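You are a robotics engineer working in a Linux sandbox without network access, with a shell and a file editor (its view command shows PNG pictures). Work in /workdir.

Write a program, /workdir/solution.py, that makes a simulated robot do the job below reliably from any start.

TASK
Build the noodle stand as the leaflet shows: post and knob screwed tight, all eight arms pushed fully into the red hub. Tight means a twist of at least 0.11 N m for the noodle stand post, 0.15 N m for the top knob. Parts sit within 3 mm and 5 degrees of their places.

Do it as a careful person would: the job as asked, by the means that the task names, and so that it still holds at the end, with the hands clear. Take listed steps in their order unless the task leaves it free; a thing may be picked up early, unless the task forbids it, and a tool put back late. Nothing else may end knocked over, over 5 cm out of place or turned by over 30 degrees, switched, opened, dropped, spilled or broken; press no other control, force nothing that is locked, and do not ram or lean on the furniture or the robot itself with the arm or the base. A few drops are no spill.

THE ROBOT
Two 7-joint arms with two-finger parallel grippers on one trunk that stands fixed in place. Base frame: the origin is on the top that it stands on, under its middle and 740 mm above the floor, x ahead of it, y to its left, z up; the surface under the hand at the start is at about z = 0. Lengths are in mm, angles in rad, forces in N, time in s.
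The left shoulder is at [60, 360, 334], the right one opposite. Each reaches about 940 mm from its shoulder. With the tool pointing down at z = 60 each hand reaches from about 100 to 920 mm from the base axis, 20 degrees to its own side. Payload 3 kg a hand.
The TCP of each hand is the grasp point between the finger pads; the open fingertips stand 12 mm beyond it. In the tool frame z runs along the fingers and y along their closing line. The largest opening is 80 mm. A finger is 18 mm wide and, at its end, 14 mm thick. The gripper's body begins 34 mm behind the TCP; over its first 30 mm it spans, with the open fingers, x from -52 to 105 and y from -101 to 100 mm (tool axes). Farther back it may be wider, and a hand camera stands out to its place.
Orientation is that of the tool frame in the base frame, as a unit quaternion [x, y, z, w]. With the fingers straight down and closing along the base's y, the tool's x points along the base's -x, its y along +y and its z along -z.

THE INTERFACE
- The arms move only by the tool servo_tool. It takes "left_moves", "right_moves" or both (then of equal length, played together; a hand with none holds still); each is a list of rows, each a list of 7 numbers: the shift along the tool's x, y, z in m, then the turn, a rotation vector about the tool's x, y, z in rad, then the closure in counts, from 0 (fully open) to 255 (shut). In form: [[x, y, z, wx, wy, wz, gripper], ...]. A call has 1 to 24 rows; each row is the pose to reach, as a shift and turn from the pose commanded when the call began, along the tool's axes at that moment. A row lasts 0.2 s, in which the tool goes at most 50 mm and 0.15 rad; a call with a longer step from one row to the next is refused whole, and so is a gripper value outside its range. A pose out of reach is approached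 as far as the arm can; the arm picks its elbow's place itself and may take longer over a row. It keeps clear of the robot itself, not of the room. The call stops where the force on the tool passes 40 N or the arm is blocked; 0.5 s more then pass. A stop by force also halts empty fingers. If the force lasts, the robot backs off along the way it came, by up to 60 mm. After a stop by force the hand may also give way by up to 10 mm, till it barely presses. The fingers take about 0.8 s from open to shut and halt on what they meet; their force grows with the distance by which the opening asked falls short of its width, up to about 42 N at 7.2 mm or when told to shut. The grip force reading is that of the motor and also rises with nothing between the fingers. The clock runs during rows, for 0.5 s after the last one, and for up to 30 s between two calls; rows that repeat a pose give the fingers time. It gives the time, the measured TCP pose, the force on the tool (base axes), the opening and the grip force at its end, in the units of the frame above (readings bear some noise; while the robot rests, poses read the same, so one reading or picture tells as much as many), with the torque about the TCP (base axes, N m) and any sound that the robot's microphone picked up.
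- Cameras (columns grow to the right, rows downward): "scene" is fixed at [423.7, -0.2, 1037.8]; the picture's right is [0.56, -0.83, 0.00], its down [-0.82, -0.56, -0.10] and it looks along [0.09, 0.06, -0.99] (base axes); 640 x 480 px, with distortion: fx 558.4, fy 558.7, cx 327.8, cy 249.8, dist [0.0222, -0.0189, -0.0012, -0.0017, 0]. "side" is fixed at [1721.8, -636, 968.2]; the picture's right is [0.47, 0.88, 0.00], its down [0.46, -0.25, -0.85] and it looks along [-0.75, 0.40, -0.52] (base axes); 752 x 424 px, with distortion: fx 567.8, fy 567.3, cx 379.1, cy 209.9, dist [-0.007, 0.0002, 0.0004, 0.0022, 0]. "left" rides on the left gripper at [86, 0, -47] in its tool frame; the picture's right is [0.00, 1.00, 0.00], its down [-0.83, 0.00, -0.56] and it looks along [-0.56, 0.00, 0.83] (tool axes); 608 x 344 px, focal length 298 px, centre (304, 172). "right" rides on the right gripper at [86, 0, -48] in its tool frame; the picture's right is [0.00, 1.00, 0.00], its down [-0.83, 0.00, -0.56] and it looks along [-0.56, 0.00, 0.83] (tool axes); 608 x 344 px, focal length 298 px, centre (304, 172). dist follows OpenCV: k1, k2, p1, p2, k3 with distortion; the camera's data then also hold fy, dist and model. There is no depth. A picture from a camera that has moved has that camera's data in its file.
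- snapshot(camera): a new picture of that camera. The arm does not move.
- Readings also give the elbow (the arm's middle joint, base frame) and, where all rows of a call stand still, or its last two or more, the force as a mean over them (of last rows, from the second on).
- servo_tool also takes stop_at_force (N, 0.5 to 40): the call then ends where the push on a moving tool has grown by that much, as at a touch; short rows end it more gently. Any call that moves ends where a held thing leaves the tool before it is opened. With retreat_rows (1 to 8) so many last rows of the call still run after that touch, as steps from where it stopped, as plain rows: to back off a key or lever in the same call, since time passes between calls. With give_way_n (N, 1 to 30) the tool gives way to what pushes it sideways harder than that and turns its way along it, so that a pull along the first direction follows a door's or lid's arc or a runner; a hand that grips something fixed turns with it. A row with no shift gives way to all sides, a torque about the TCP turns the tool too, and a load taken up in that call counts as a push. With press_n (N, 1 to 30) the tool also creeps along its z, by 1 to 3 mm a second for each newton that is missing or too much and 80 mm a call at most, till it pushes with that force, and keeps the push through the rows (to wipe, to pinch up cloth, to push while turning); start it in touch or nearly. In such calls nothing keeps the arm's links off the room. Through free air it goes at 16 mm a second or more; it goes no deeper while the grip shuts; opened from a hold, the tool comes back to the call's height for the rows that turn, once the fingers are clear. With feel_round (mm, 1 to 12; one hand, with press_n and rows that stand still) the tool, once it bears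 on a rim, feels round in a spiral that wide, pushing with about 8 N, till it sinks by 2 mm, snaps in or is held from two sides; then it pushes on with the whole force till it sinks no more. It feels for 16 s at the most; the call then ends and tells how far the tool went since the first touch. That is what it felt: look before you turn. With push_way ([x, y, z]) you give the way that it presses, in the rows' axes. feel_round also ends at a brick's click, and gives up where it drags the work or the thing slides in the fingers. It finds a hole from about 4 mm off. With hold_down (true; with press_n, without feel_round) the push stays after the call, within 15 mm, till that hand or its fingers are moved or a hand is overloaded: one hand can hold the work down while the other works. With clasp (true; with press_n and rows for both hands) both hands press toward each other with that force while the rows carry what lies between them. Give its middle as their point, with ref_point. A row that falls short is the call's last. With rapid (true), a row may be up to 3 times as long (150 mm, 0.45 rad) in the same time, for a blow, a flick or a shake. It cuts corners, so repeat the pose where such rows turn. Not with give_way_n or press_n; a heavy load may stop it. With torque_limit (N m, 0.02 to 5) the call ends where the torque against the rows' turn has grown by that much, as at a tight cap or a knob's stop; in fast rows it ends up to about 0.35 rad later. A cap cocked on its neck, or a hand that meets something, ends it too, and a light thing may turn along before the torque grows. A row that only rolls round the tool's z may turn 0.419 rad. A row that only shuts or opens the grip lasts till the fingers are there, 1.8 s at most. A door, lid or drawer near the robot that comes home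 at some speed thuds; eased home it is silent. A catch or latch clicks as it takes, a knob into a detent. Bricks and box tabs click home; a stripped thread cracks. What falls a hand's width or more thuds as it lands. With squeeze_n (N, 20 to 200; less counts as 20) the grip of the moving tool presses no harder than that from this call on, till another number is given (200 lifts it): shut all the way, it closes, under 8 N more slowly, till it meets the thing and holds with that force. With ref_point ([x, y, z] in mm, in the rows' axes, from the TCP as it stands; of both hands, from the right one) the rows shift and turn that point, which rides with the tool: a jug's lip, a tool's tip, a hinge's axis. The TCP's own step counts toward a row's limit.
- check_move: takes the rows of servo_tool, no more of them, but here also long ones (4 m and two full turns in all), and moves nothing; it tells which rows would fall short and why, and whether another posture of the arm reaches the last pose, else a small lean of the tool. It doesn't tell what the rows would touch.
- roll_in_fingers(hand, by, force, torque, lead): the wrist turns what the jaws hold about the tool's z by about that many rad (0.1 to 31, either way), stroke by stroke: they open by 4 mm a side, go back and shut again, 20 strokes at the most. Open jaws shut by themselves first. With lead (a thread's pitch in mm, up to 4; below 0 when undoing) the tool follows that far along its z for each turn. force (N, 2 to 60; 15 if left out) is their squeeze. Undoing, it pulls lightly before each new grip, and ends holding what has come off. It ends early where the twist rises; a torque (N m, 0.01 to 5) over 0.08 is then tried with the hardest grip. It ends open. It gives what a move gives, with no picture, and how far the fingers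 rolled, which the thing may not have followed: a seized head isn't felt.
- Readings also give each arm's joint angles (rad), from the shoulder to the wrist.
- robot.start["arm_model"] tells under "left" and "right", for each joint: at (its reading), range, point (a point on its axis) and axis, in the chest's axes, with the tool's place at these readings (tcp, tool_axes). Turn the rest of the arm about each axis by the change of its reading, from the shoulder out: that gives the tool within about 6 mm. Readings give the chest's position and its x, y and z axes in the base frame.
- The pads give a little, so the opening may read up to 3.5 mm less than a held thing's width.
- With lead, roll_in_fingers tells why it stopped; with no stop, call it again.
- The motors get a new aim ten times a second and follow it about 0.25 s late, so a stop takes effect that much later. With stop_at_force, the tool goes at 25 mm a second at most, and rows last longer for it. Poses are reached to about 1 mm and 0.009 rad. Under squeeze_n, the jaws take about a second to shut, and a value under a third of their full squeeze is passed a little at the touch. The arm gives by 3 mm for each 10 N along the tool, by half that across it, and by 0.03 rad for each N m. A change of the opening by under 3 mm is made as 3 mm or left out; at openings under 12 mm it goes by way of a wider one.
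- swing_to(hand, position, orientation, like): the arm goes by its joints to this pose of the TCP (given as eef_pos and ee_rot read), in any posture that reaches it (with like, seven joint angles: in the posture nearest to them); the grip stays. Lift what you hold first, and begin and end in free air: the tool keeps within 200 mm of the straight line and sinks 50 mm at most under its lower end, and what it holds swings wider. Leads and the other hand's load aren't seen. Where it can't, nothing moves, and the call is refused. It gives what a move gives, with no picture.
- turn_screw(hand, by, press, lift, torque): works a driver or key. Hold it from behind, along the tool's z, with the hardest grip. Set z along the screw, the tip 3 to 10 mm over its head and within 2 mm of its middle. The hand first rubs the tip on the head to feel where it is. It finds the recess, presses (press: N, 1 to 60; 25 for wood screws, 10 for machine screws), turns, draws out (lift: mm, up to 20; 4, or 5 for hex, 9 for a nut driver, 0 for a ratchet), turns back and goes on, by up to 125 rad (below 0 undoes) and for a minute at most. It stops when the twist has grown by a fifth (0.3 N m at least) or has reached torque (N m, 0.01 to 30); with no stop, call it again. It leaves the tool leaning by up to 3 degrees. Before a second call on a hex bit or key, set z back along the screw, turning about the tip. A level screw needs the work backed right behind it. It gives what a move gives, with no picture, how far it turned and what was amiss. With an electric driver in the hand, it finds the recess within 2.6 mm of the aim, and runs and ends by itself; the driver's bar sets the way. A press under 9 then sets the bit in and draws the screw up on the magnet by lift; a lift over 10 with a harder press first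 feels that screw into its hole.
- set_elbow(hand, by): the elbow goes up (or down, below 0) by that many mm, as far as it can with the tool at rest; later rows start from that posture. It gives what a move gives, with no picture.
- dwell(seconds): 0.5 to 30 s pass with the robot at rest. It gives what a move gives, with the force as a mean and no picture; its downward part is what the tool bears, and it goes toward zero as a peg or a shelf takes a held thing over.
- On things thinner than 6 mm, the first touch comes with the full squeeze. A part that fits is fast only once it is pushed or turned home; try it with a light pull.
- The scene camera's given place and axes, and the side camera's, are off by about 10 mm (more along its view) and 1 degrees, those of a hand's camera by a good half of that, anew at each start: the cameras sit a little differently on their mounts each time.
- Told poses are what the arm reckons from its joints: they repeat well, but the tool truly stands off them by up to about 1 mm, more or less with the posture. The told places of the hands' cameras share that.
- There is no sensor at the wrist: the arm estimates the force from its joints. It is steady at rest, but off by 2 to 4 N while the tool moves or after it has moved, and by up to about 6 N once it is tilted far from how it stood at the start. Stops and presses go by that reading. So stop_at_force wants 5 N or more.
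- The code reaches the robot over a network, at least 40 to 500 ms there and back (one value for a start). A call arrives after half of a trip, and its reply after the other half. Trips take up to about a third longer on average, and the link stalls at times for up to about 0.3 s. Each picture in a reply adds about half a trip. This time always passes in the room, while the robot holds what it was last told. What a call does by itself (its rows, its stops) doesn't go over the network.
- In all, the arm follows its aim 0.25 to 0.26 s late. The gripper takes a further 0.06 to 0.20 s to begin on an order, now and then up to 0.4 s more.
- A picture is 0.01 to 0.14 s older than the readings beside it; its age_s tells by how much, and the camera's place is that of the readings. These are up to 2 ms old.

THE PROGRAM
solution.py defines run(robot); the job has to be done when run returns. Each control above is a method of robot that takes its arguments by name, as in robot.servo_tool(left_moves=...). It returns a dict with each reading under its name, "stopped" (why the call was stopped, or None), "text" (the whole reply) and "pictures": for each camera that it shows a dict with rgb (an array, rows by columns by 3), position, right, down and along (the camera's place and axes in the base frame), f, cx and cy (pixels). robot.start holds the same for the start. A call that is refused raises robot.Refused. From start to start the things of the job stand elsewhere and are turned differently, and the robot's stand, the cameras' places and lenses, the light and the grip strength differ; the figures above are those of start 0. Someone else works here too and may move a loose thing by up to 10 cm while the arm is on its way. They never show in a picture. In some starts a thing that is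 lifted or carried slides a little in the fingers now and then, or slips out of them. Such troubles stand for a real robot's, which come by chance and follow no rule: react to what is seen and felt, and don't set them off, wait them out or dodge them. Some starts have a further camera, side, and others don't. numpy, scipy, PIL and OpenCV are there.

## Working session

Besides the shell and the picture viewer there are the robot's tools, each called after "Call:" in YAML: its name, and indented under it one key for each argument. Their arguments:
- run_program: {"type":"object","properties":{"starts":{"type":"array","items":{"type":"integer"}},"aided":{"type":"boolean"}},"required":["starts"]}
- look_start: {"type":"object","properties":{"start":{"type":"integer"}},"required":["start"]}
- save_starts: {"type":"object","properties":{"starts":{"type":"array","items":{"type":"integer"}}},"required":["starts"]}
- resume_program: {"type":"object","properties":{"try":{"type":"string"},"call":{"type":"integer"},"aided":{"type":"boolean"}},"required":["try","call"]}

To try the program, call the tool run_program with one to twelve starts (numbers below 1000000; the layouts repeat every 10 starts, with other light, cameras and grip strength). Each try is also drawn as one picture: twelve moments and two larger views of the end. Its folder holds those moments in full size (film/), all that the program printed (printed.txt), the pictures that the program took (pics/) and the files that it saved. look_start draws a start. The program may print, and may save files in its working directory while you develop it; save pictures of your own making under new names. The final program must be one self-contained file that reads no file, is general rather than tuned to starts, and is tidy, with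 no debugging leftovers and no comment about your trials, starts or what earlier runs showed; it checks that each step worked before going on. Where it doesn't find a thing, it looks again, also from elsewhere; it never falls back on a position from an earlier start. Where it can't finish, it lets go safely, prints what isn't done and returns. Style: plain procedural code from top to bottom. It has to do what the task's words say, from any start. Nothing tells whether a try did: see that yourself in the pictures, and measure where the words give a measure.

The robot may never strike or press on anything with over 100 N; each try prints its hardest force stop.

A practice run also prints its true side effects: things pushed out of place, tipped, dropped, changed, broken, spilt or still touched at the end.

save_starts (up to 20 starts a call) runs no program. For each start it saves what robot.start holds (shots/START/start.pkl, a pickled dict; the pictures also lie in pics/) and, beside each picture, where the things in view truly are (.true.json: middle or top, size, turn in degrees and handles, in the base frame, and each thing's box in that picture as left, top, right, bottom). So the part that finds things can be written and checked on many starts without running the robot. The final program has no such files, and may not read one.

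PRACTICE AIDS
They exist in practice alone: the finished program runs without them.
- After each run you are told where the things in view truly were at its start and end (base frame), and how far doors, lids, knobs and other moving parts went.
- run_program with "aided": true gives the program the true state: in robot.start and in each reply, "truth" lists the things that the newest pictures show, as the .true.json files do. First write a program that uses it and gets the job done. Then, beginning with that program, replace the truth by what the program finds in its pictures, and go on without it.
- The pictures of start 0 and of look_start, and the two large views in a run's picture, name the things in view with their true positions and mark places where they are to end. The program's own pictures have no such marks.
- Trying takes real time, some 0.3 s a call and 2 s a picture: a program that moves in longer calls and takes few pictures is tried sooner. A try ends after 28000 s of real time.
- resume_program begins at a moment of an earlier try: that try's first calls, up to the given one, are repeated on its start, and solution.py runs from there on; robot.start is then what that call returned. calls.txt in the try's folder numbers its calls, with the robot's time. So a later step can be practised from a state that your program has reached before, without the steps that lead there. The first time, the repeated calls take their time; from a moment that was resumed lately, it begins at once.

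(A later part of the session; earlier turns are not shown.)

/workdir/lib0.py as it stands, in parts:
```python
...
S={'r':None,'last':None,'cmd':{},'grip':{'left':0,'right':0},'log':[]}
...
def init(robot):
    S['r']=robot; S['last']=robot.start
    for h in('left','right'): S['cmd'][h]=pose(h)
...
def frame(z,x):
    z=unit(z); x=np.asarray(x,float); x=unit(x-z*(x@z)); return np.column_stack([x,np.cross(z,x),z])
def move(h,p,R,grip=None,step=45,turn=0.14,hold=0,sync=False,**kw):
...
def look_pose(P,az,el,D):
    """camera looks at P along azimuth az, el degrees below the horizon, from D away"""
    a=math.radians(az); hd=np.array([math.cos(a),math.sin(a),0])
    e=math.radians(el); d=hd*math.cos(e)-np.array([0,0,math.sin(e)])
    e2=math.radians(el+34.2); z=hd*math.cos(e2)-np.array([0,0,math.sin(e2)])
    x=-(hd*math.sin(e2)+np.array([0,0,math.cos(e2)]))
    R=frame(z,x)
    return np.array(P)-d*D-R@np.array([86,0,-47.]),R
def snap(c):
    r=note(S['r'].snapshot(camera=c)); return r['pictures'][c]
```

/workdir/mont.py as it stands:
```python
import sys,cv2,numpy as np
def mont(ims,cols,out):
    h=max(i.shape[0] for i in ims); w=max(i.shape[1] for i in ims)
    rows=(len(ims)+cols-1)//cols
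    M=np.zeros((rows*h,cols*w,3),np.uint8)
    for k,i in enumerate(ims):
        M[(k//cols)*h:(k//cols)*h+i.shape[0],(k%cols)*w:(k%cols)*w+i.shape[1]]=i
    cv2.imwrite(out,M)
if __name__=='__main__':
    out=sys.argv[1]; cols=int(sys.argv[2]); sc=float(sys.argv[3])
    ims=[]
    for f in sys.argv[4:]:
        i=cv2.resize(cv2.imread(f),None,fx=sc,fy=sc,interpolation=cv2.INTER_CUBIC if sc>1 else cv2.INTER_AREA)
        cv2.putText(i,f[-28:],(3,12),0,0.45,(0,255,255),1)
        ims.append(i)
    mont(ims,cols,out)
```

View /workdir/v/a.png

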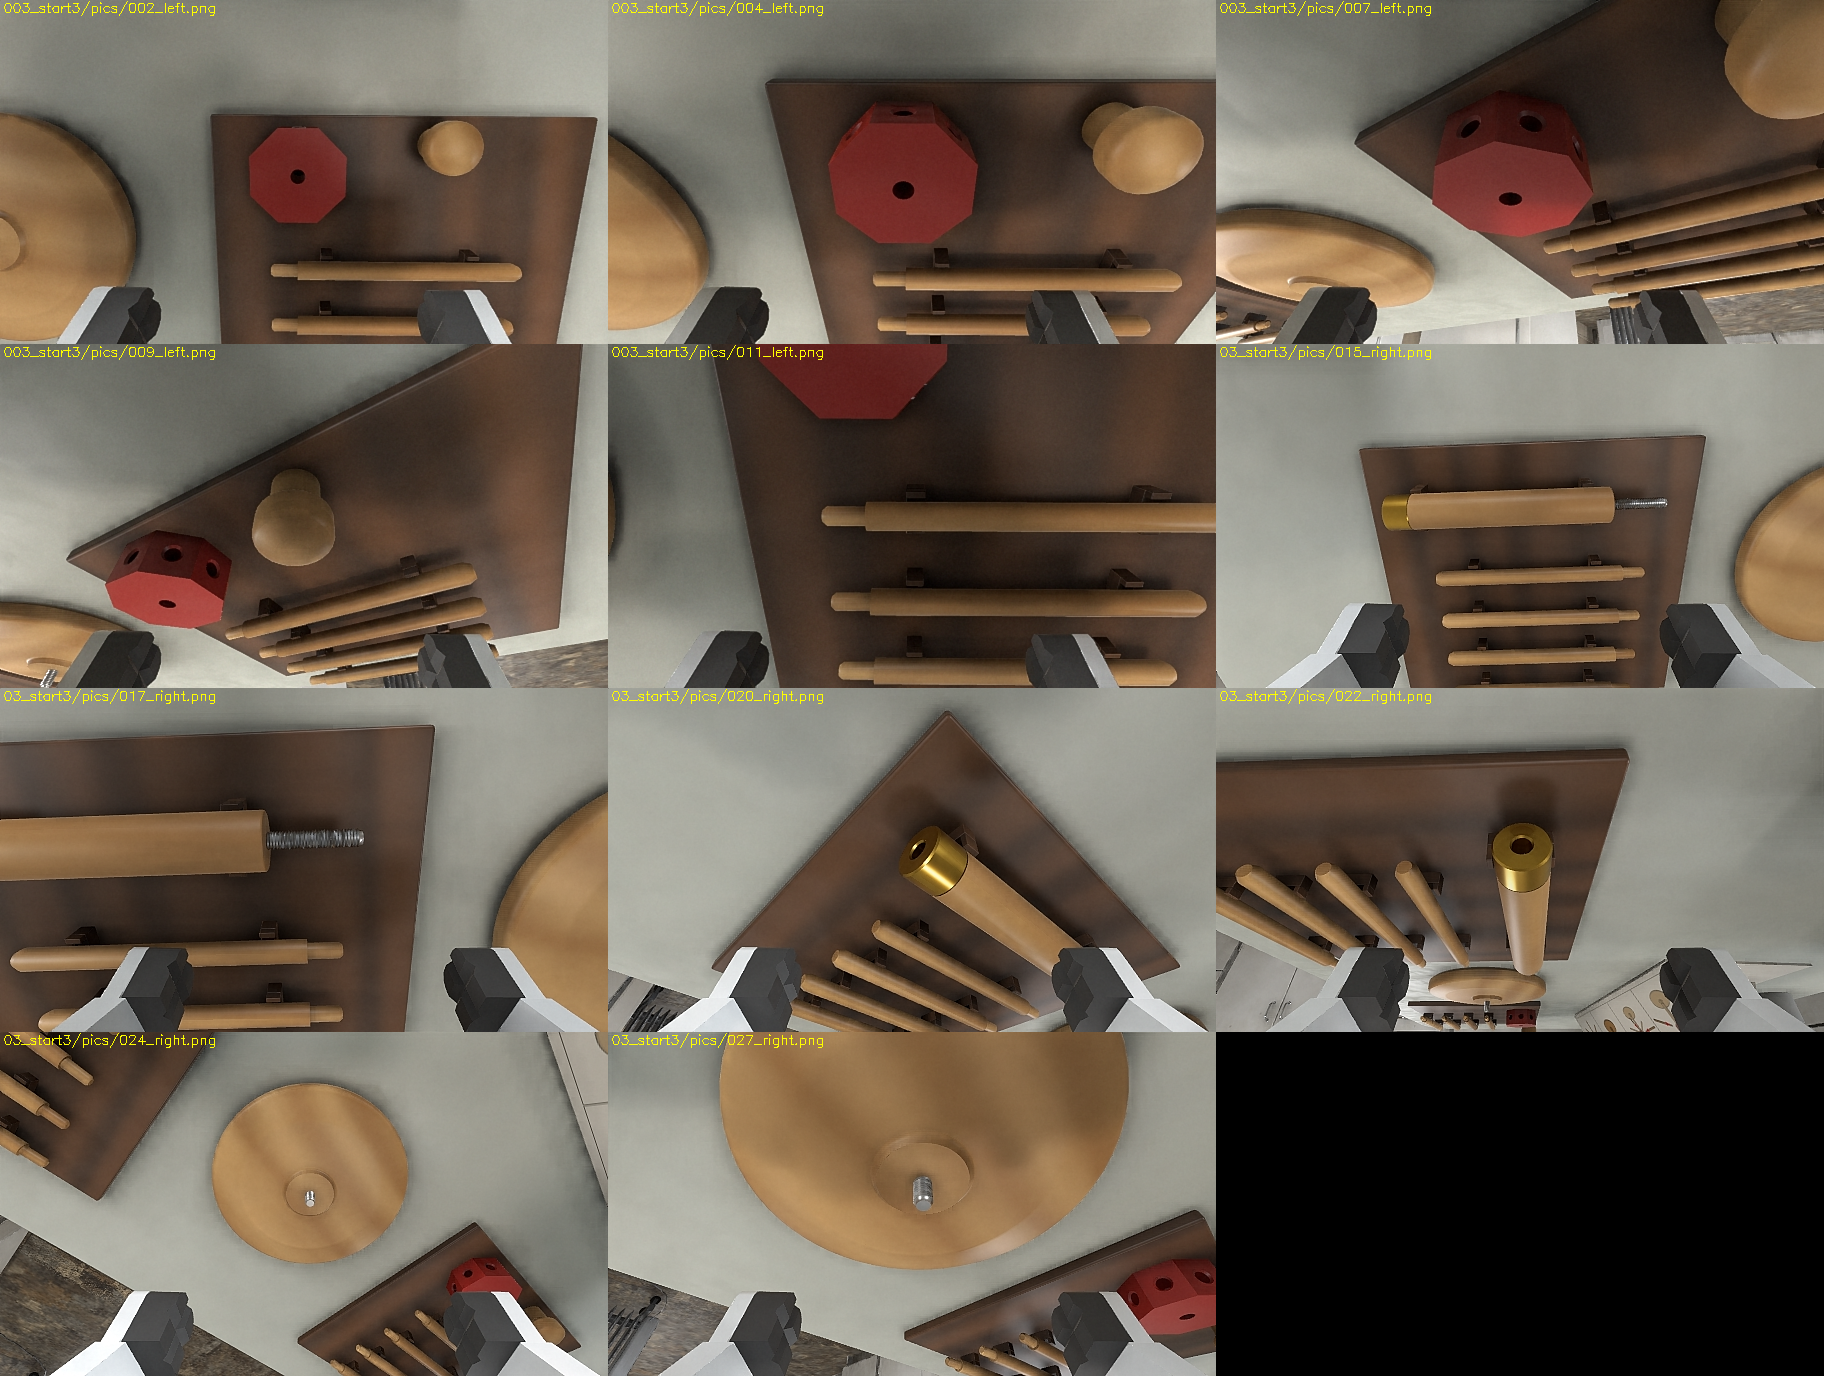

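```bash
cd /workdir; python3 -c "
import cv2
from mont import mont
d='runs/003_start3/pics/'
def c(f,x,y,w=150,h=130,s=4): return cv2.resize(cv2.imread(d+f)[y:y+h,x:x+w],None,fx=s,fy=s,interpolation=cv2.INTER_CUBIC)
mont([c('007_left.png',220,80),c('011_left.png',190,140),c('022_right.png',230,110),c('027_right.png',240,90),c('009_left.png',220,110),c('017_right.png',420,214)],3,'v/a.png')
"
```

```text
(no output)
```

View /workdir/v/a.png

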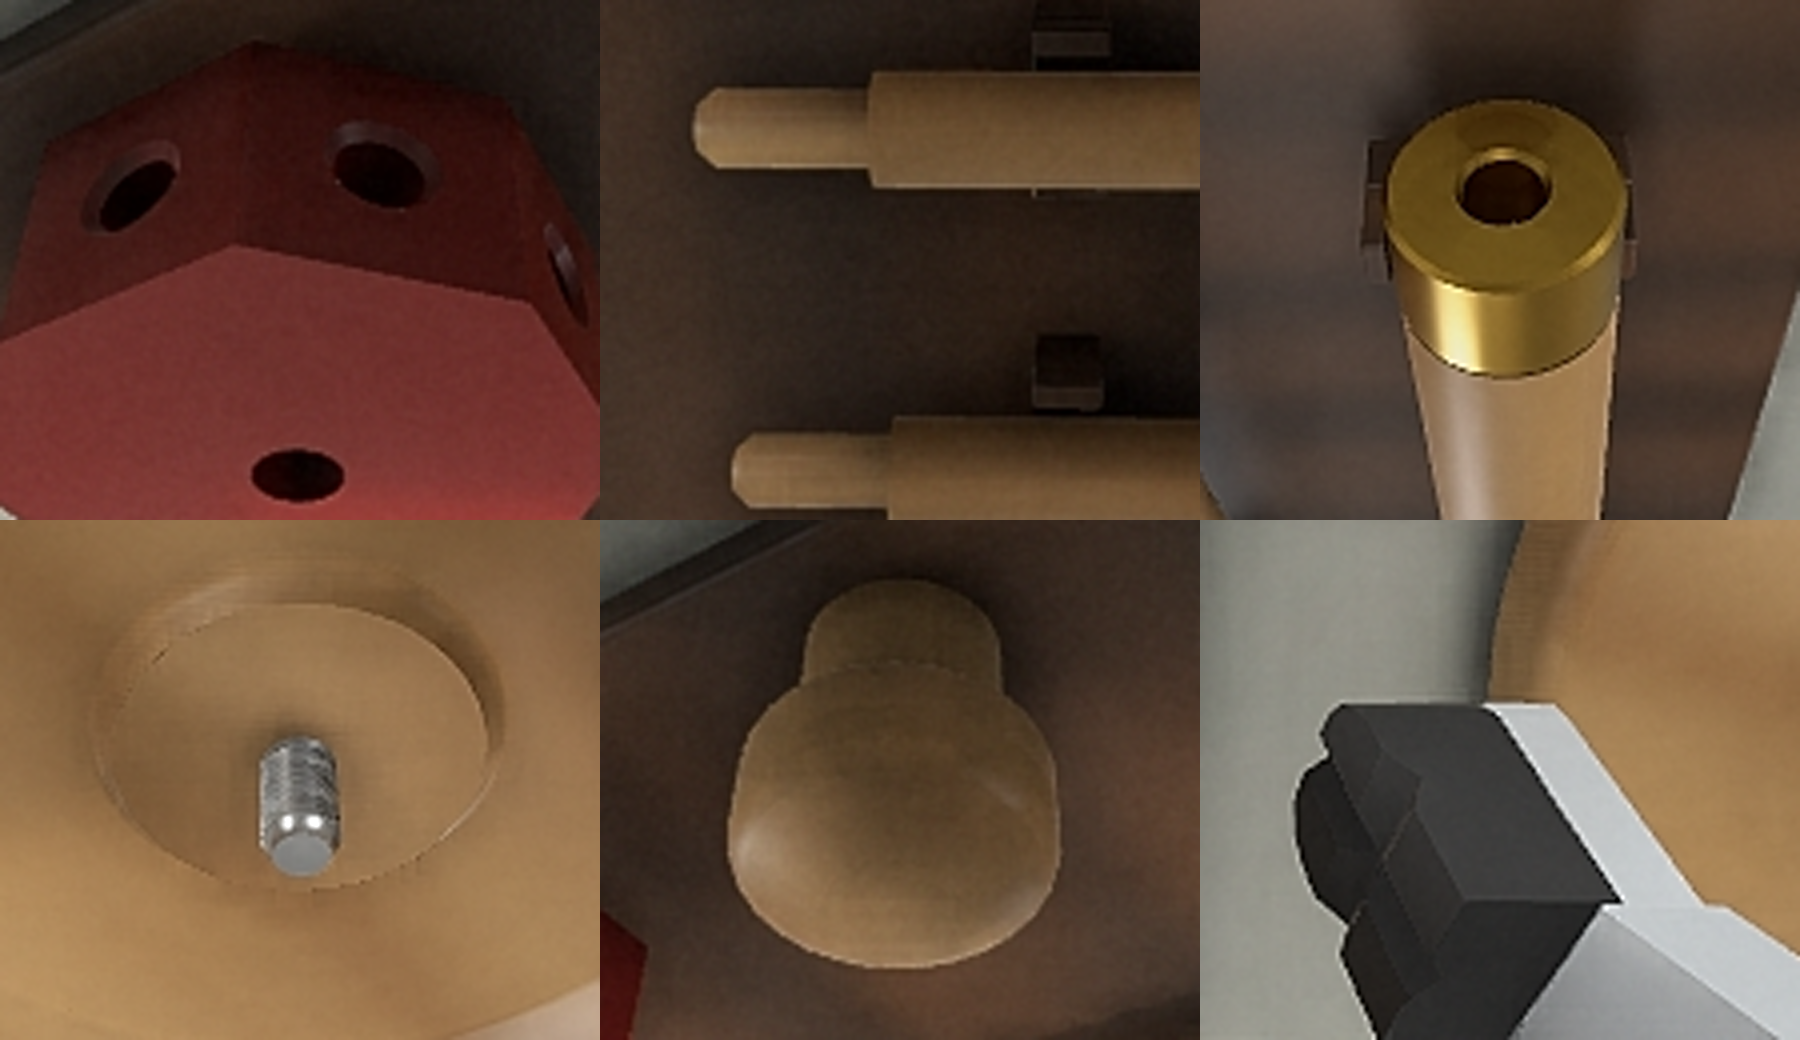

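```bash
cd /workdir; cat > solution.py <<'E'
import sys
sys.path.insert(0,'/workdir')
from lib0 import *
def run(robot):
    init(robot)
    hub=np.array([397,48,22.]); knob=np.array([321,201,19.]); foot=np.array([488,-119,20.]); post=np.array([432,-385,30.])
    L=[]
    def go(h,P,az,el,D):
        p,R=look_pose(P,az,el,D)
        r=move(h,p,R); print(h,P,az,el,D,'->',p.round(1),r[h+'_eef_pos'],r['stopped'])
        c=snap(h); L.append((h,{k:v for k,v in S['last'].items() if k!='pictures'},c))
    down=frame([0,0,-1],[-1,0,0])
    move('right',[450,-450,330],down)
    go('left',[480,150,20],0,70,430)
    go('left',foot,0,70,260)
    go('left',foot,-90,60,260)
    go('left',foot,-90,85,220)
    go('left',foot,-170,60,260)
    go('left',foot,-90,35,220)
    go('left',hub,-90,60,150)
    go('left',hub,-170,60,150)
    go('left',hub,-170,35,150)
    go('left',knob,-170,60,130)
    go('left',knob,-170,35,130)
    go('left',knob,-90,80,130)
    go('left',[495,151,23],-90,70,170)
    move('left',[450,400,330],down)
    go('right',[500,-380,20],0,70,430)
    go('right',foot,0,70,260)
    go('right',foot,90,60,260)
    go('right',foot,90,85,220)
    go('right',foot,170,60,260)
    go('right',foot,90,25,220)
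    go('right',post,90,70,230)
    go('right',post,170,70,170)
    move('right',*S['cmd']['right'],grip=255,hold=5); c=snap('right'); L.append(('right',{k:v for k,v in S['last'].items() if k!='pictures'},c))
    move('right',[450,-450,330],down)
    snap('scene')
    pickle.dump(L,open('views.pkl','wb'))
E
```

```text
(no output)
```

Call:
run_program:
  starts: [4]
  aided: true

```text
start 4: the program ran to its end; ended at 71 s after 49 calls; force stops 0; side effects: none; picture: runs/004_start4/film.png
truly, at the start (base frame, mm): noodle stand foot middle [488.0, -119.0, 20.0], turned -86.0 degrees; arm hub middle [397.0, 48.0, 22.0], turned -140.0 degrees; drying arm middle [618.0, -361.0, 23.0], turned 5.0 degrees; drying arm middle [576.0, -364.0, 23.0], turned 5.0 degrees; drying arm middle [534.0, -367.0, 23.0], turned 5.0 degrees; drying arm middle [492.0, -371.0, 23.0], turned 5.0 degrees; drying arm middle [621.0, 151.0, 23.0], turned 180.0 degrees; drying arm middle [579.0, 151.0, 23.0], turned 180.0 degrees; drying arm middle [537.0, 151.0, 23.0], turned 180.0 degrees; drying arm middle [495.0, 151.0, 23.0], turned 180.0 degrees; noodle stand post middle [432.0, -385.0, 30.0], turned 5.0 degrees; top knob middle [321.0, 201.0, 19.0], turned 171.0 degrees; right noodle board middle [515.0, 155.0, 11.0], turned 90.0 degrees; left noodle board middle [512.0, -373.0, 13.0], turned 95.0 degrees
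truly, at the end (base frame, mm): noodle stand foot middle [488.0, -119.0, 20.0], turned -86.0 degrees; arm hub middle [397.0, 48.0, 22.0], turned -140.0 degrees; drying arm middle [618.0, -361.0, 23.0], turned 5.0 degrees; drying arm middle [576.0, -364.0, 23.0], turned 5.0 degrees; drying arm middle [534.0, -367.0, 23.0], turned 5.0 degrees; drying arm middle [492.0, -371.0, 23.0], turned 5.0 degrees; drying arm middle [621.0, 151.0, 23.0], turned 180.0 degrees; drying arm middle [579.0, 151.0, 23.0], turned 180.0 degrees; drying arm middle [537.0, 151.0, 23.0], turned 180.0 degrees; drying arm middle [495.0, 151.0, 23.0], turned 180.0 degrees; noodle stand post middle [432.0, -385.0, 30.0], turned 5.0 degrees; top knob middle [321.0, 201.0, 19.0], turned 171.0 degrees; left noodle board middle [512.0, -373.0, 13.0], turned 95.0 degrees; right noodle board middle [515.0, 155.0, 11.0], turned 90.0 degrees; small yellow t-shirt middle [167.0, -579.0, 38.0], its own corners (two of the hem, then the upper outer ends) [[167.0, -568.0, 27.0], [153.0, -586.0, 5.0], [226.0, -602.0, 5.0], [85.0, -620.0, 7.0]], the middle of its top edge [160.0, -641.0, 5.0], 18% lying open; ironing basket middle [170.0, -587.0, 23.0], turned -180.0 degrees
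left [480, 150, 20] 0 70 430 -> [404.8 150.  357.4] [404.2, 150.2, 357.4] None
left [ 488. -119.   20.] 0 70 260 -> [ 470.9 -119.   197.7] [471.6, -118.3, 198.8] None
left [ 488. -119.   20.] -90 60 260 -> [488.  -71.3 192. ] [488.3, -70.6, 193.1] None
left [ 488. -119.   20.] -90 85 220 -> [ 488.  -152.   156.2] [488.2, -152.2, 156.6] None
left [ 488. -119.   20.] -170 60 260 -> [ 534.9 -110.7  192. ] [535.6, -110.6, 192.6] None
left [ 488. -119.   20.] -90 35 220 -> [488.  -35.9 132.8] [488.3, -35.3, 133.3] None
left [397.  48.  22.] -90 60 150 -> [397.   40.7  98.7] [397.2, 41.2, 99.3] None
left [397.  48.  22.] -170 60 150 -> [389.8  46.7  98.7] [389.6, 47.1, 98.8] None
left [397.  48.  22.] -170 35 150 -> [422.4  52.5  94.6] [422.7, 52.1, 95.9] None
left [321. 201.  19.] -170 60 130 -> [303.9 198.   78.4] [303.8, 198.1, 78.6] None
left [321. 201.  19.] -170 35 130 -> [330.3 202.6  80.2] [329.8, 202.8, 79.9] None
left [321. 201.  19.] -90 80 130 -> [321.  164.4  68.9] [320.6, 165.1, 68.7] None
left [495, 151, 23] -90 70 170 -> [495.  137.3 116.1] [495.3, 137.7, 116.2] None
right [500, -380, 20] 0 70 430 -> [ 424.8 -380.   357.4] [424.5, -380.5, 357.3] None
right [ 488. -119.   20.] 0 70 260 -> [ 470.9 -119.   197.7] [469.7, -119.3, 197.7] None
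right [ 488. -119.   20.] 90 60 260 -> [ 488.  -166.7  192. ] [487.5, -167.5, 191.9] None
right [ 488. -119.   20.] 90 85 220 -> [488.  -86.  156.2] [487.6, -86.8, 156.1] None
right [ 488. -119.   20.] 170 60 260 -> [ 534.9 -127.3  192. ] [534.3, -127.6, 192.0] None
right [ 488. -119.   20.] 90 25 220 -> [ 488.  -220.5  116.6] [487.0, -221.0, 116.2] None
right [ 432. -385.   30.] 90 70 230 -> [ 432.  -391.8  179.5] [432.6, -391.7, 179.5] None
right [ 432. -385.   30.] 170 70 170 -> [ 418.5 -382.6  123.1] [418.6, -382.8, 122.3] None
```

```bash
cd /workdir; python3 mont.py v/a.png 4 0.75 $(ls runs/004_start4/pics/*.png | grep -v 000_); ls runs/004_start4; python3 - <<'E'
import pickle,numpy as np
from scipy.spatial.transform import Rotation as Rot
L=pickle.load(open('runs/004_start4/views.pkl','rb'))
np.set_printoptions(precision=3,suppress=True)
for h,r,c in L:
    R=Rot.from_quat(r[h+'_ee_rot']).as_matrix(); p=np.array(r[h+'_eef_pos'])
    Rc=np.column_stack([c['right'],c['down'],c['along']])
    print(h,R.T@(c['position']-p),Rot.from_matrix(R.T@Rc).as_rotvec(),c['f'],c['age_s'])
E
```

```text
calls.txt
film
film.png
pics
printed.txt
solution.py
views.pklTraceback (most recent call last):
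  File "<stdin>", line 6, in <module>
KeyError: 'left_ee_rot'
```

View /workdir/v/a.png

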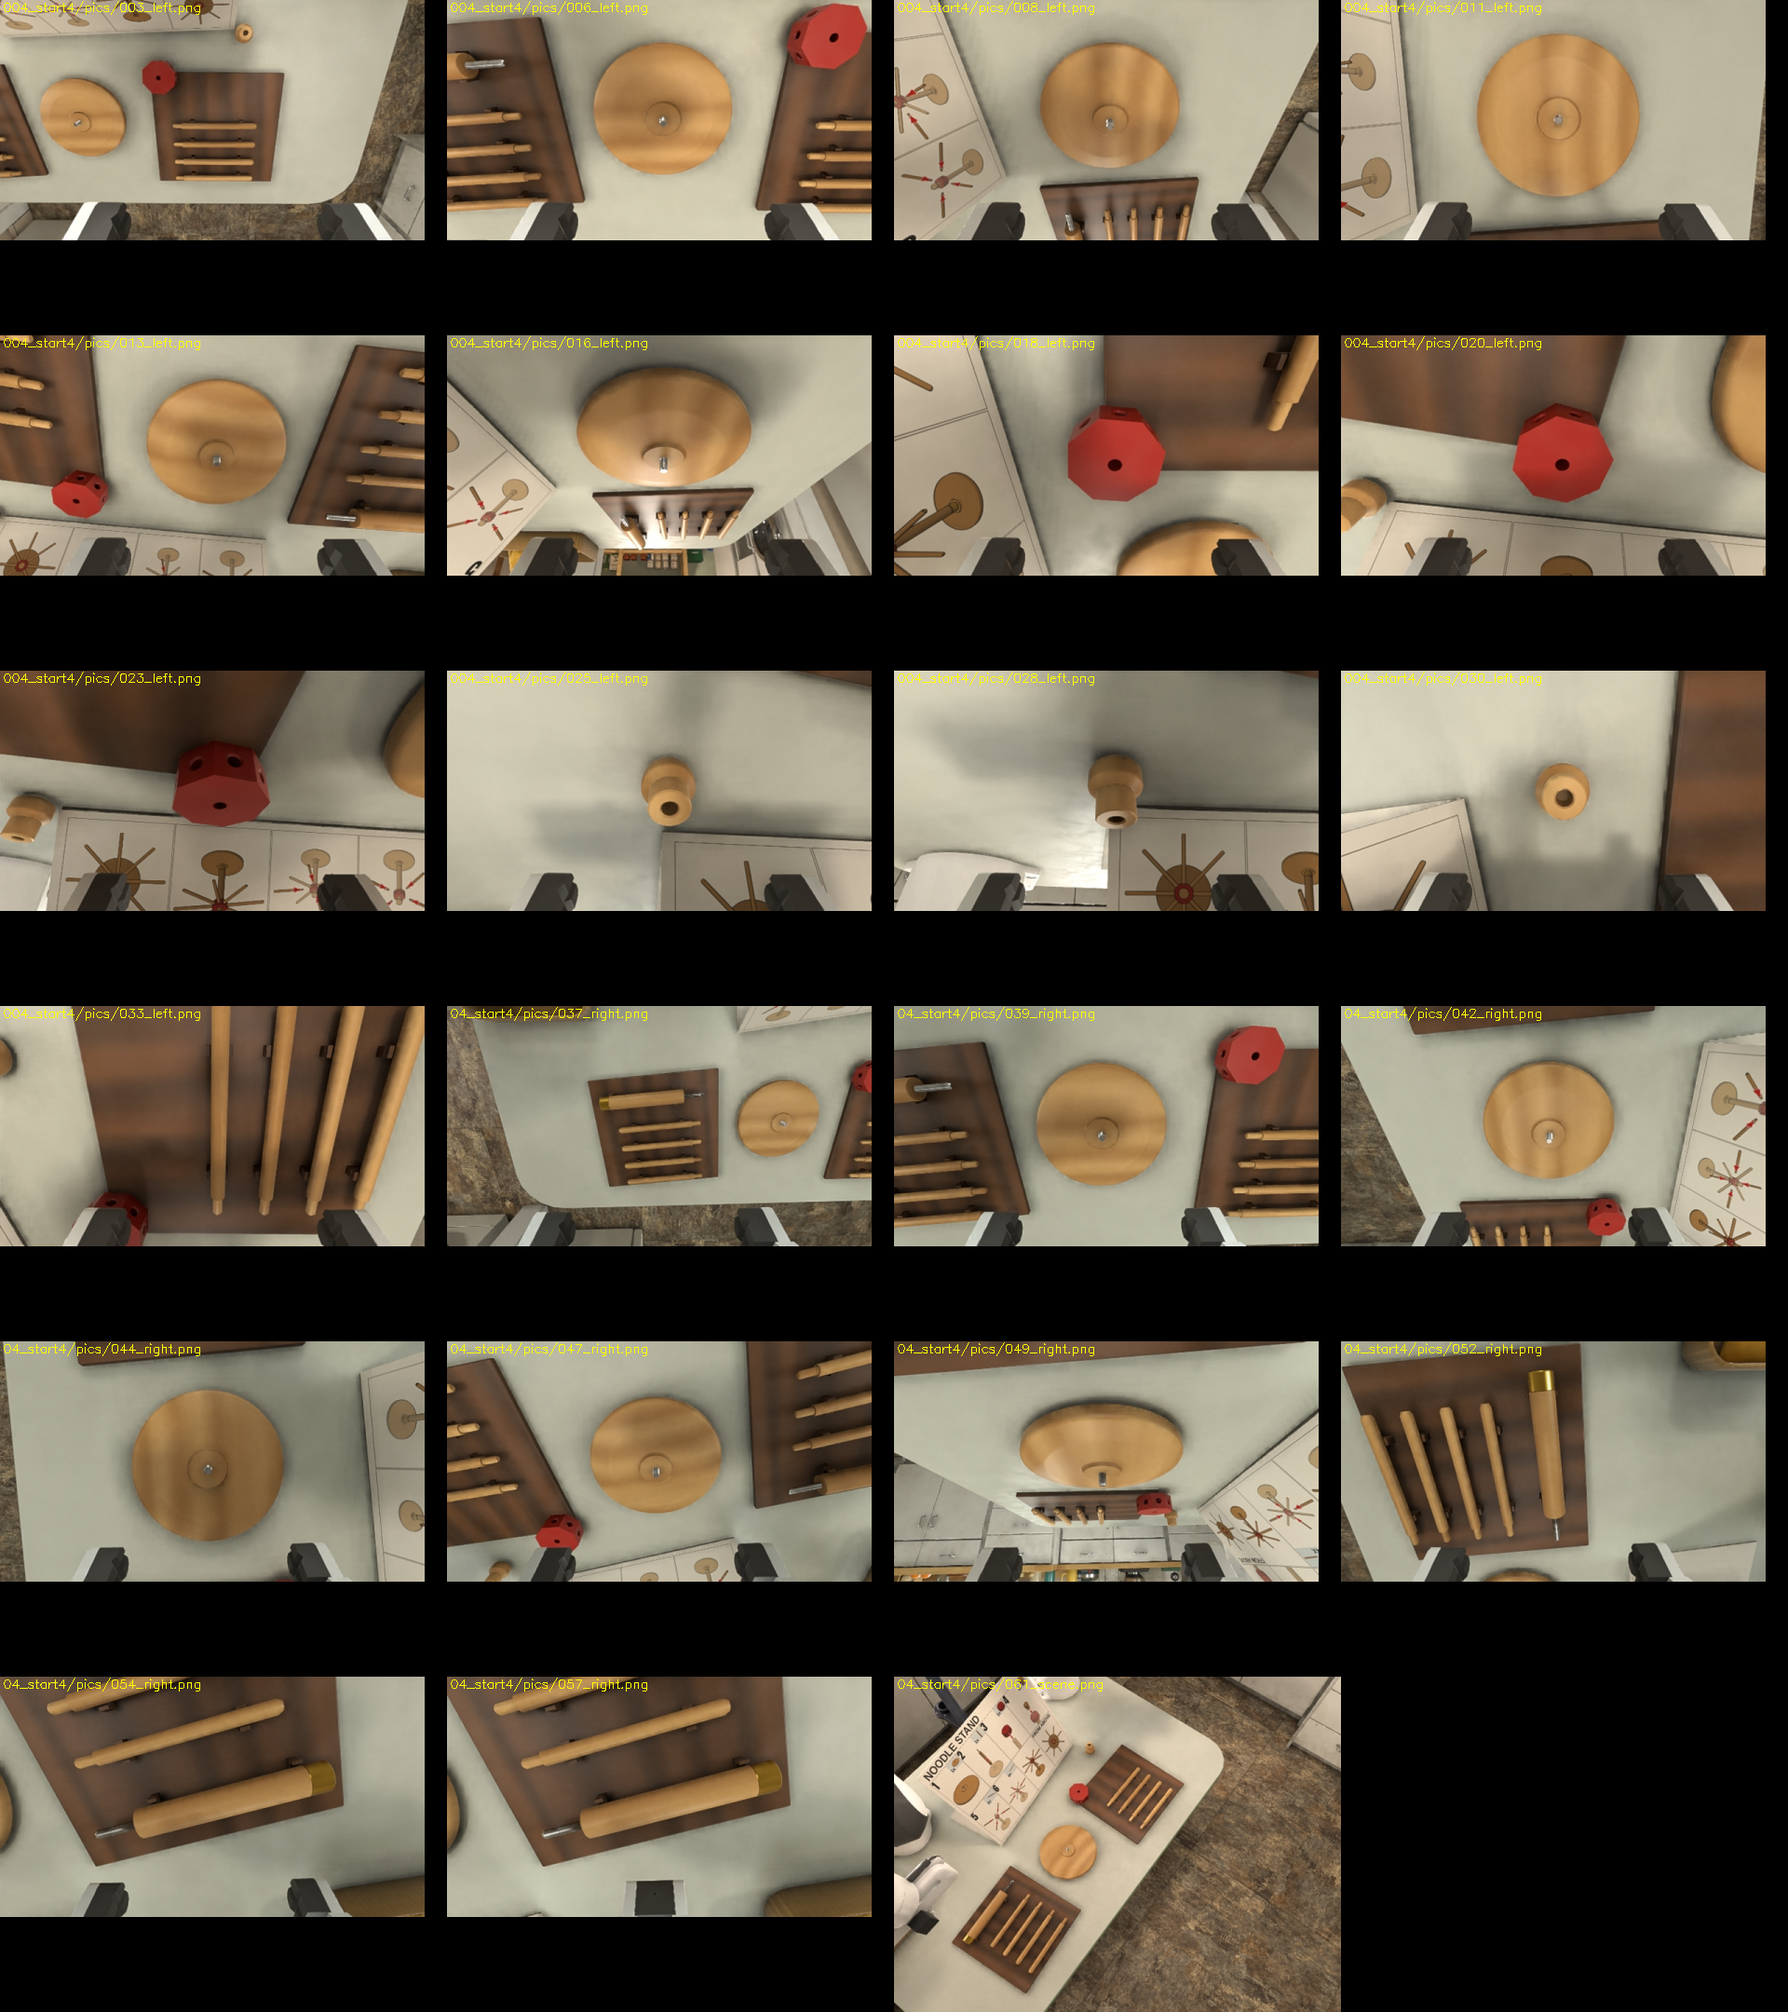

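```bash
cd /workdir; python3 - <<'E'
import pickle,numpy as np
L=pickle.load(open('runs/004_start4/views.pkl','rb'))
print(L[0][1]); print({k:v for k,v in L[0][2].items() if k!='rgb'})
import json,glob
from scipy.spatial.transform import Rotation as Rot
np.set_printoptions(precision=4,suppress=True)
for s in range(6):
    r=pickle.load(open(f'shots/{s}/start.pkl','rb'))
    for h in('left','right'):
        c=r['pictures'][h]
        R=Rot.from_quat(r[h+'_ee_rot']).as_matrix(); p=np.array(r[h+'_eef_pos'])
        Rc=np.column_stack([c['right'],c['down'],c['along']])
        print(h,R.T@(c['position']-p),Rot.from_matrix(R.T@Rc).as_rotvec(),c['f'],c['cx'],c['cy'],c['rgb'].shape,c.get('dist'))
E
python3 - <<'E'
import cv2,sys
sys.path.insert(0,'/workdir')
from mont import mont
mont([cv2.imread(f'/workdir/shots/{s}/pics/000_{h}.png')[240:] for s in range(8) for h in('left','right')],2,'/workdir/v/a.png')
E
```

```text
{'stopped': None, 'text': 'taken', 'taken': '', 'truth': [{'name': 'noodle stand foot', 'centre': [488.0, -119.0, 20.0], 'size': [170.0, 170.0, 40.0], 'yaw': -86.0, 'tilt': 0, 'foot_top_z': [0.0, 40.0]}, {'name': 'arm hub', 'centre': [397.0, 48.0, 22.0], 'size': [58.0, 58.0, 26.0], 'yaw': -140.0, 'tilt': 0, 'foot_top_z': [9.0, 35.0]}, {'name': 'drying arm', 'centre': [618.0, -361.0, 23.0], 'size': [12.0, 12.0, 168.0], 'yaw': 5.0, 'tilt': 90, 'foot_top_z': [16.0, 30.0]}, {'name': 'drying arm', 'centre': [576.0, -364.0, 23.0], 'size': [12.0, 12.0, 168.0], 'yaw': 5.0, 'tilt': 90, 'foot_top_z': [16.0, 30.0]}, {'name': 'drying arm', 'centre': [534.0, -367.0, 23.0], 'size': [12.0, 12.0, 168.0], 'yaw': 5.0, 'tilt': 90, 'foot_top_z': [16.0, 30.0]}, {'name': 'drying arm', 'centre': [492.0, -371.0, 23.0], 'size': [12.0, 12.0, 168.0], 'yaw': 5.0, 'tilt': 90, 'foot_top_z':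 [16.0, 30.0]}, {'name': 'drying arm', 'centre': [621.0, 151.0, 23.0], 'size': [12.0, 12.0, 168.0], 'yaw': 180.0, 'tilt': 90, 'foot_top_z': [16.0, 30.0]}, {'name': 'drying arm', 'centre': [579.0, 151.0, 23.0], 'size': [12.0, 12.0, 168.0], 'yaw': 180.0, 'tilt': 90, 'foot_top_z': [16.0, 30.0]}, {'name': 'drying arm', 'centre': [537.0, 151.0, 23.0], 'size': [12.0, 12.0, 168.0], 'yaw': 180.0, 'tilt': 90, 'foot_top_z': [16.0, 30.0]}, {'name': 'drying arm', 'centre': [495.0, 151.0, 23.0], 'size': [12.0, 12.0, 168.0], 'yaw': 180.0, 'tilt': 90, 'foot_top_z': [16.0, 30.0]}, {'name': 'noodle stand post', 'centre': [432.0, -385.0, 30.0], 'size': [26.0, 26.0, 200.0], 'yaw': 5.0, 'tilt': 90, 'foot_top_z': [16.0, 44.0]}, {'name': 'top knob', 'centre': [321.0, 201.0, 19.0], 'size': [32.0, 32.0, 38.0], 'yaw': 171.0, 'tilt': 180, 'foot_top_z': [0.0, 38.0]}, {'name': 'left noodle board', 'centre': [512.0, -373.0, 13.0], 'size': [260.0, 250.0, 26.0], 'yaw': 95.0, 'tilt': 0, 'foot_top_z': [0.0, 26.0]}, {'name': 'right noodle board', 'centre': [515.0, 155.0, 11.0], 'size': [260.0, 250.0, 21.0], 'yaw': 90.0, 'tilt': 0, 'foot_top_z': [0.0, 21.0]}, {'name': 'noodle stand leaflet', 'centre': [226.0, -29.0, 133.0], 'size': [420.0, 193.0, 265.0], 'yaw': 92.0, 'tilt': 0, 'foot_top_z': [0.0, 265.0]}, {'name': 'small yellow t-shirt', 'centre': [167.0, -579.0, 38.0], 'corners': [[233.0, -672.0, 12.0], [254.0, -499.0, 12.0], [101.0, -520.0, 26.0], [99.0, -640.0, 5.0]], 'top_z': 120.0, 'own_corners': [[167.0, -568.0, 27.0], [153.0, -586.0, 5.0], [226.0, -602.0, 5.0], [85.0, -620.0, 7.0]], 'lies_open': 0.18, 'neck': [160.0, -641.0, 5.0]}]}
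{'position': array([332.9, 150. , 424.6]), 'right': array([-0.0029,  1.    ,  0.0036]), 'down': array([0.9382, 0.0015, 0.3463]), 'along': array([ 0.3463,  0.0045, -0.9382]), 'f': 297.5, 'cx': 304.0, 'cy': 172.0, 'age_s': 0.02}
left [ 85.7   0.4 -47.7] [-0.4688 -0.4667  1.5211] 297.5 304.0 172.0 (344, 608, 3) None
right [ 85.9978  -1.172  -47.7   ] [-0.4683 -0.4658  1.5225] 297.5 304.0 172.0 (344, 608, 3) None
left [ 85.4957   0.0709 -47.7291] [-0.4675 -0.4692  1.519 ] 297.5 304.0 172.0 (344, 608, 3) None
right [ 86.8042   0.4958 -47.9728] [-0.4659 -0.4691  1.5193] 297.5 304.0 172.0 (344, 608, 3) None
left [ 85.4997  -0.1512 -47.7003] [-0.4655 -0.467   1.52  ] 297.5 304.0 172.0 (344, 608, 3) None
right [ 86.2063   0.6275 -47.6725] [-0.4667 -0.4659  1.5181] 297.5 304.0 172.0 (344, 608, 3) None
left [ 85.9994   0.372  -48.    ] [-0.4679 -0.4681  1.5209] 297.5 304.0 172.0 (344, 608, 3) None
right [ 86.9  -1.1 -47.4] [-0.4687 -0.4673  1.5195] 297.5 304.0 172.0 (344, 608, 3) None
left [ 85.8   0.2 -47.7] [-0.469  -0.4675  1.5196] 297.5 304.0 172.0 (344, 608, 3) None
right [ 86.5     -0.8956 -47.7983] [-0.4693 -0.4675  1.5196] 297.5 304.0 172.0 (344, 608, 3) None
left [ 85.8  -0.4 -47.7] [-0.4671 -0.4676  1.5212] 297.5 304.0 172.0 (344, 608, 3) None
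right [ 85.4022   1.0292 -47.7   ] [-0.4688 -0.468   1.5197] 297.5 304.0 172.0 (344, 608, 3) None
```

View /workdir/v/a.png

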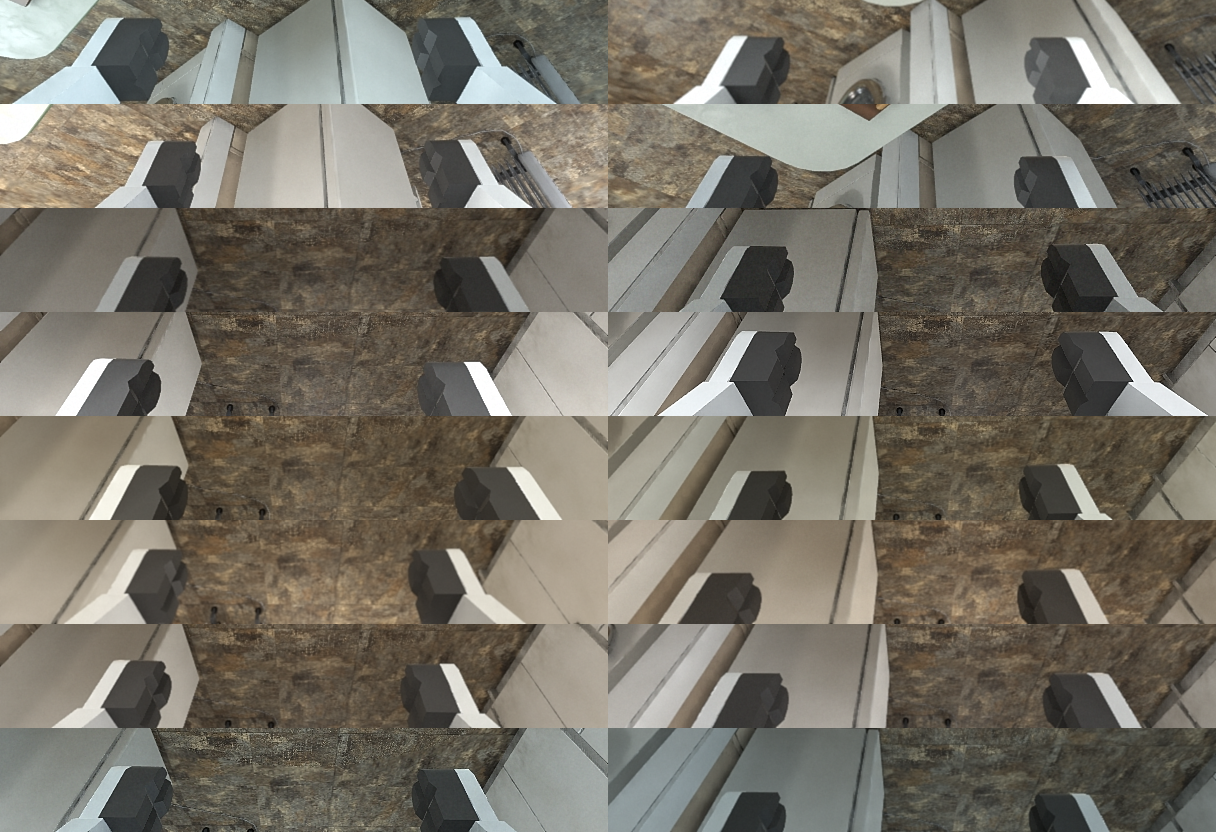

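```bash
cd /workdir; cat > vis0.py <<'E'
import numpy as np, cv2, math
from scipy.spatial.transform import Rotation as Rot
from scipy.ndimage import map_coordinates, gaussian_filter1d
from scipy.optimize import least_squares
def rot(v): return Rot.from_rotvec(v).as_matrix()
def rings(*prof,n=72):
    a=np.arange(n)*2*np.pi/n
    return np.vstack([np.column_stack([r*np.cos(a),r*np.sin(a),np.full(n,float(h))]) for h,r in prof])
def campose(c,mount):
    R=np.column_stack([c['right'],c['down'],c['along']]); u,_,vt=np.linalg.svd(R); R=u@vt
    return np.array(c['position'])+R@mount[:3], R@rot(mount[3:6]/100), c['f']*(1+(mount[6]/300 if len(mount)>6 else 0))
def proj(X,c,mount):
    C,R,f=campose(c,mount); Y=(X-C)@R
    return Y[:,:2]/Y[:,2:]*f+[c['cx']-.5,c['cy']-.5]
def outline(pieces,c,mount,gap=3):
    """pieces in world coordinates; returns (piece, i, j, t) samples, uv, normals"""
    uvs=[proj(P,c,mount) for P in pieces]
    hulls=[cv2.convexHull(u.astype(np.float32),returnPoints=False)[:,0] for u in uvs]
    out=[];off=0
    for k,(u,h) in enumerate(zip(uvs,hulls)):
        a=u[h]; b=np.roll(a,-1,0); L=np.linalg.norm(b-a,axis=1); cum=np.r_[0,np.cumsum(L)]
        s=np.arange(0.5,cum[-1],gap); e=np.searchsorted(cum,s,'right')-1; t=(s-cum[e])/L[e]
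        uv=a[e]+(b[e]-a[e])*t[:,None]; d=(b[e]-a[e])/L[e,None]; n=np.column_stack([d[:,1],-d[:,0]])
        n*=np.sign(np.sum((uv-a.mean(0))*n,1))[:,None]
        ok=(uv[:,0]>4)&(uv[:,0]<c['rgb'].shape[1]-5)&(uv[:,1]>4)&(uv[:,1]<c['rgb'].shape[0]-5)
        for m,(u2,h2) in enumerate(zip(uvs,hulls)):
            if m!=k:
                poly=u2[h2].astype(np.float32)
                ok&=np.array([cv2.pointPolygonTest(poly,tuple(map(float,q)),True)<-1.5 for q in uv])
        out.append(np.column_stack([off+h[e],off+np.roll(h,-1)[e],t,uv,n])[ok]); off+=len(u)
    return np.vstack(out)
def edges(F,uv,n,reach):
    s=np.arange(-reach-2,reach+2.01,0.25)
    P=uv[:,None]+n[:,None]*s[None,:,None]
    v=map_coordinates(F,[P[...,1],P[...,0]],order=1,mode='nearest')
    g=-gaussian_filter1d(v,3,axis=1,order=1)*4
    sc=g*np.exp(-0.5*(s/reach)**2); sc[:,:8]=-1e9; sc[:,-8:]=-1e9
    i=sc.argmax(1); r=np.arange(len(i))
    for _ in range(3):
        i=np.clip(i+np.argmax([g[r,i-1],g[r,i],g[r,i+1]],0)-1,2,len(s)-3)
    a,b,c_=g[r,i-1],g[r,i],g[r,i+1]
    return s[i]+0.25*np.clip(0.5*(a-c_)/np.minimum(a-2*b+c_,-1e-6),-1,1), b
def feat(c,kind):
    I=c['rgb'].astype(np.float32)
    return I[...,0]-I[...,1] if kind=='red' else (I[...,0]*0.7+I[...,1]*0.3)-I[...,2]
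def fit(x0,model,obs,prior,sched=(14,8,4,2.5,2.5),verbose=True):
    """model(x)-> (dict name->pieces, dict hand->mount); obs: (hand,c,name,kind)"""
    x=np.array(x0,float)
    for reach in sched:
        P,M=model(x); D=[]
        for h,c,name,kind in obs:
            o=outline(P[name],c,M[h])
            o=o[~((o[:,4]>255)&(np.abs(np.abs(o[:,3]-304)-190)<95))]
            d,g=edges(feat(c,kind),o[:,3:5],o[:,5:7],reach)
            w=np.clip((g-2)/8,0,1)
            D.append((o[:,0].astype(int),o[:,1].astype(int),o[:,2:3],o[:,3:5]+o[:,5:7]*d[:,None],o[:,5:7],w))
        def res(x,split=False):
            P,M=model(x); out=[]
            for (h,c,name,kind),(i,j,t,q,n,w) in zip(obs,D):
                V=np.vstack(P[name]); X=V[i]*(1-t)+V[j]*t
                out.append(np.sum((proj(X,c,M[h])-q)*n,1)*w)
            return out if split else np.concatenate(out+[prior(x)])
        x=least_squares(res,x,loss='cauchy',f_scale=max(0.3,reach/6),max_nfev=12).x
    if verbose: print('  med',[f'{np.median(np.abs(r)):.2f}/{np.median(r):+.2f}' for r in res(x,True)])
    return x
def draw(c,pieces_list,mount,s=3,box=None):
    I=cv2.resize(c['rgb'][...,::-1].copy(),None,fx=s,fy=s,interpolation=cv2.INTER_CUBIC); U=[]
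    for P in pieces_list:
        o=outline(P,c,mount,2); U.append(o[:,3:5])
        for q in o[:,3:5]: cv2.circle(I,tuple(np.round((q+.5)*s-.5).astype(int)),0,(255,255,0),-1)
    U=np.vstack(U); lo=np.maximum(U.min(0)-8,0)*s; hi=(U.max(0)+8)*s
    return I[int(lo[1]):int(hi[1]),int(lo[0]):int(hi[0])]
E
cat > m1.py <<'E'
from vis0 import *
import pickle
from mont import mont
np.set_printoptions(precision=2,suppress=True,linewidth=160)
L=pickle.load(open('runs/004_start4/views.pkl','rb'))
V=[(h,c) for h,r,c in L]
def octa(p,yaw,F=29,H=26):
    a=yaw+np.pi/8+np.arange(8)*np.pi/4; r=F/np.cos(np.pi/8)
    return [np.vstack([np.column_stack([r*np.cos(a),r*np.sin(a),np.full(8,z)]) for z in(0.,H)])+p]
def model(x):
    f=x[14:17]; hb=x[17:21]; d=x[21:]
    return {'foot':[rings((0,85-d[3]),(d[0],85),(d[1],85),(d[2],78))+f],'hub':octa(hb[:3],hb[3]/30,d[4],d[5])},{'left':x[:7],'right':x[7:14]}
x0=np.r_[np.zeros(14),488,-119,0,397,48,9,math.radians(-140)*30,3,12,17,2,29,26]
obs=[(*V[i],'foot','wood') for i in(0,1,2,3,4,5,13,14,15,16,17,18)]+[(*V[i],'hub','red') for i in(0,1,4,6,7,8,14)]
sig=np.r_[[10]*6,0.1,[10]*6,0.1,[30]*7,[1]*4,1,1]
x=fit(x0,model,obs,lambda x:(x-x0)/sig,sched=(16,10,6,4,2.5,2.5))
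print(x[:7],x[7:14],x[14:17],x[17:20],math.degrees(x[20]/30),x[21:])
np.save('x4.npy',x)
P,M=model(x)
mont([draw(V[i][1],[P[n]],M[V[i][0]],s) for i,n,s in((18,'foot',3),(5,'foot',3),(3,'foot',2),(8,'hub',3))],2,'v/a.png')
E
time python3 m1.py
```

```text
  med ['0.33/+0.30', '0.14/+0.09', '0.17/-0.00', '0.14/+0.08', '0.14/+0.04', '0.22/-0.06', '0.31/+0.31', '1.70/+0.17', '0.61/-0.19', '0.17/-0.01', '2.20/+0.49', '0.26/-0.12', '0.25/+0.12', '0.26/-0.14', '0.27/+0.27', '0.09/+0.03', '0.17/-0.05', '0.40/+0.07', '0.57/-0.42']
[-5.67 -0.3  11.1  -0.3   0.21 -0.58 -0.8 ] [ -2.07  -3.1  -11.43   1.2    2.56   1.2    7.43] [ 487.86 -118.27    3.23] [397.09  48.85   9.22] -140.13107568290644 [ 3.17 10.3  15.83  0.6  29.01 26.05]
real	0m2.460s
user	0m4.339s
sys	0m0.134s
```

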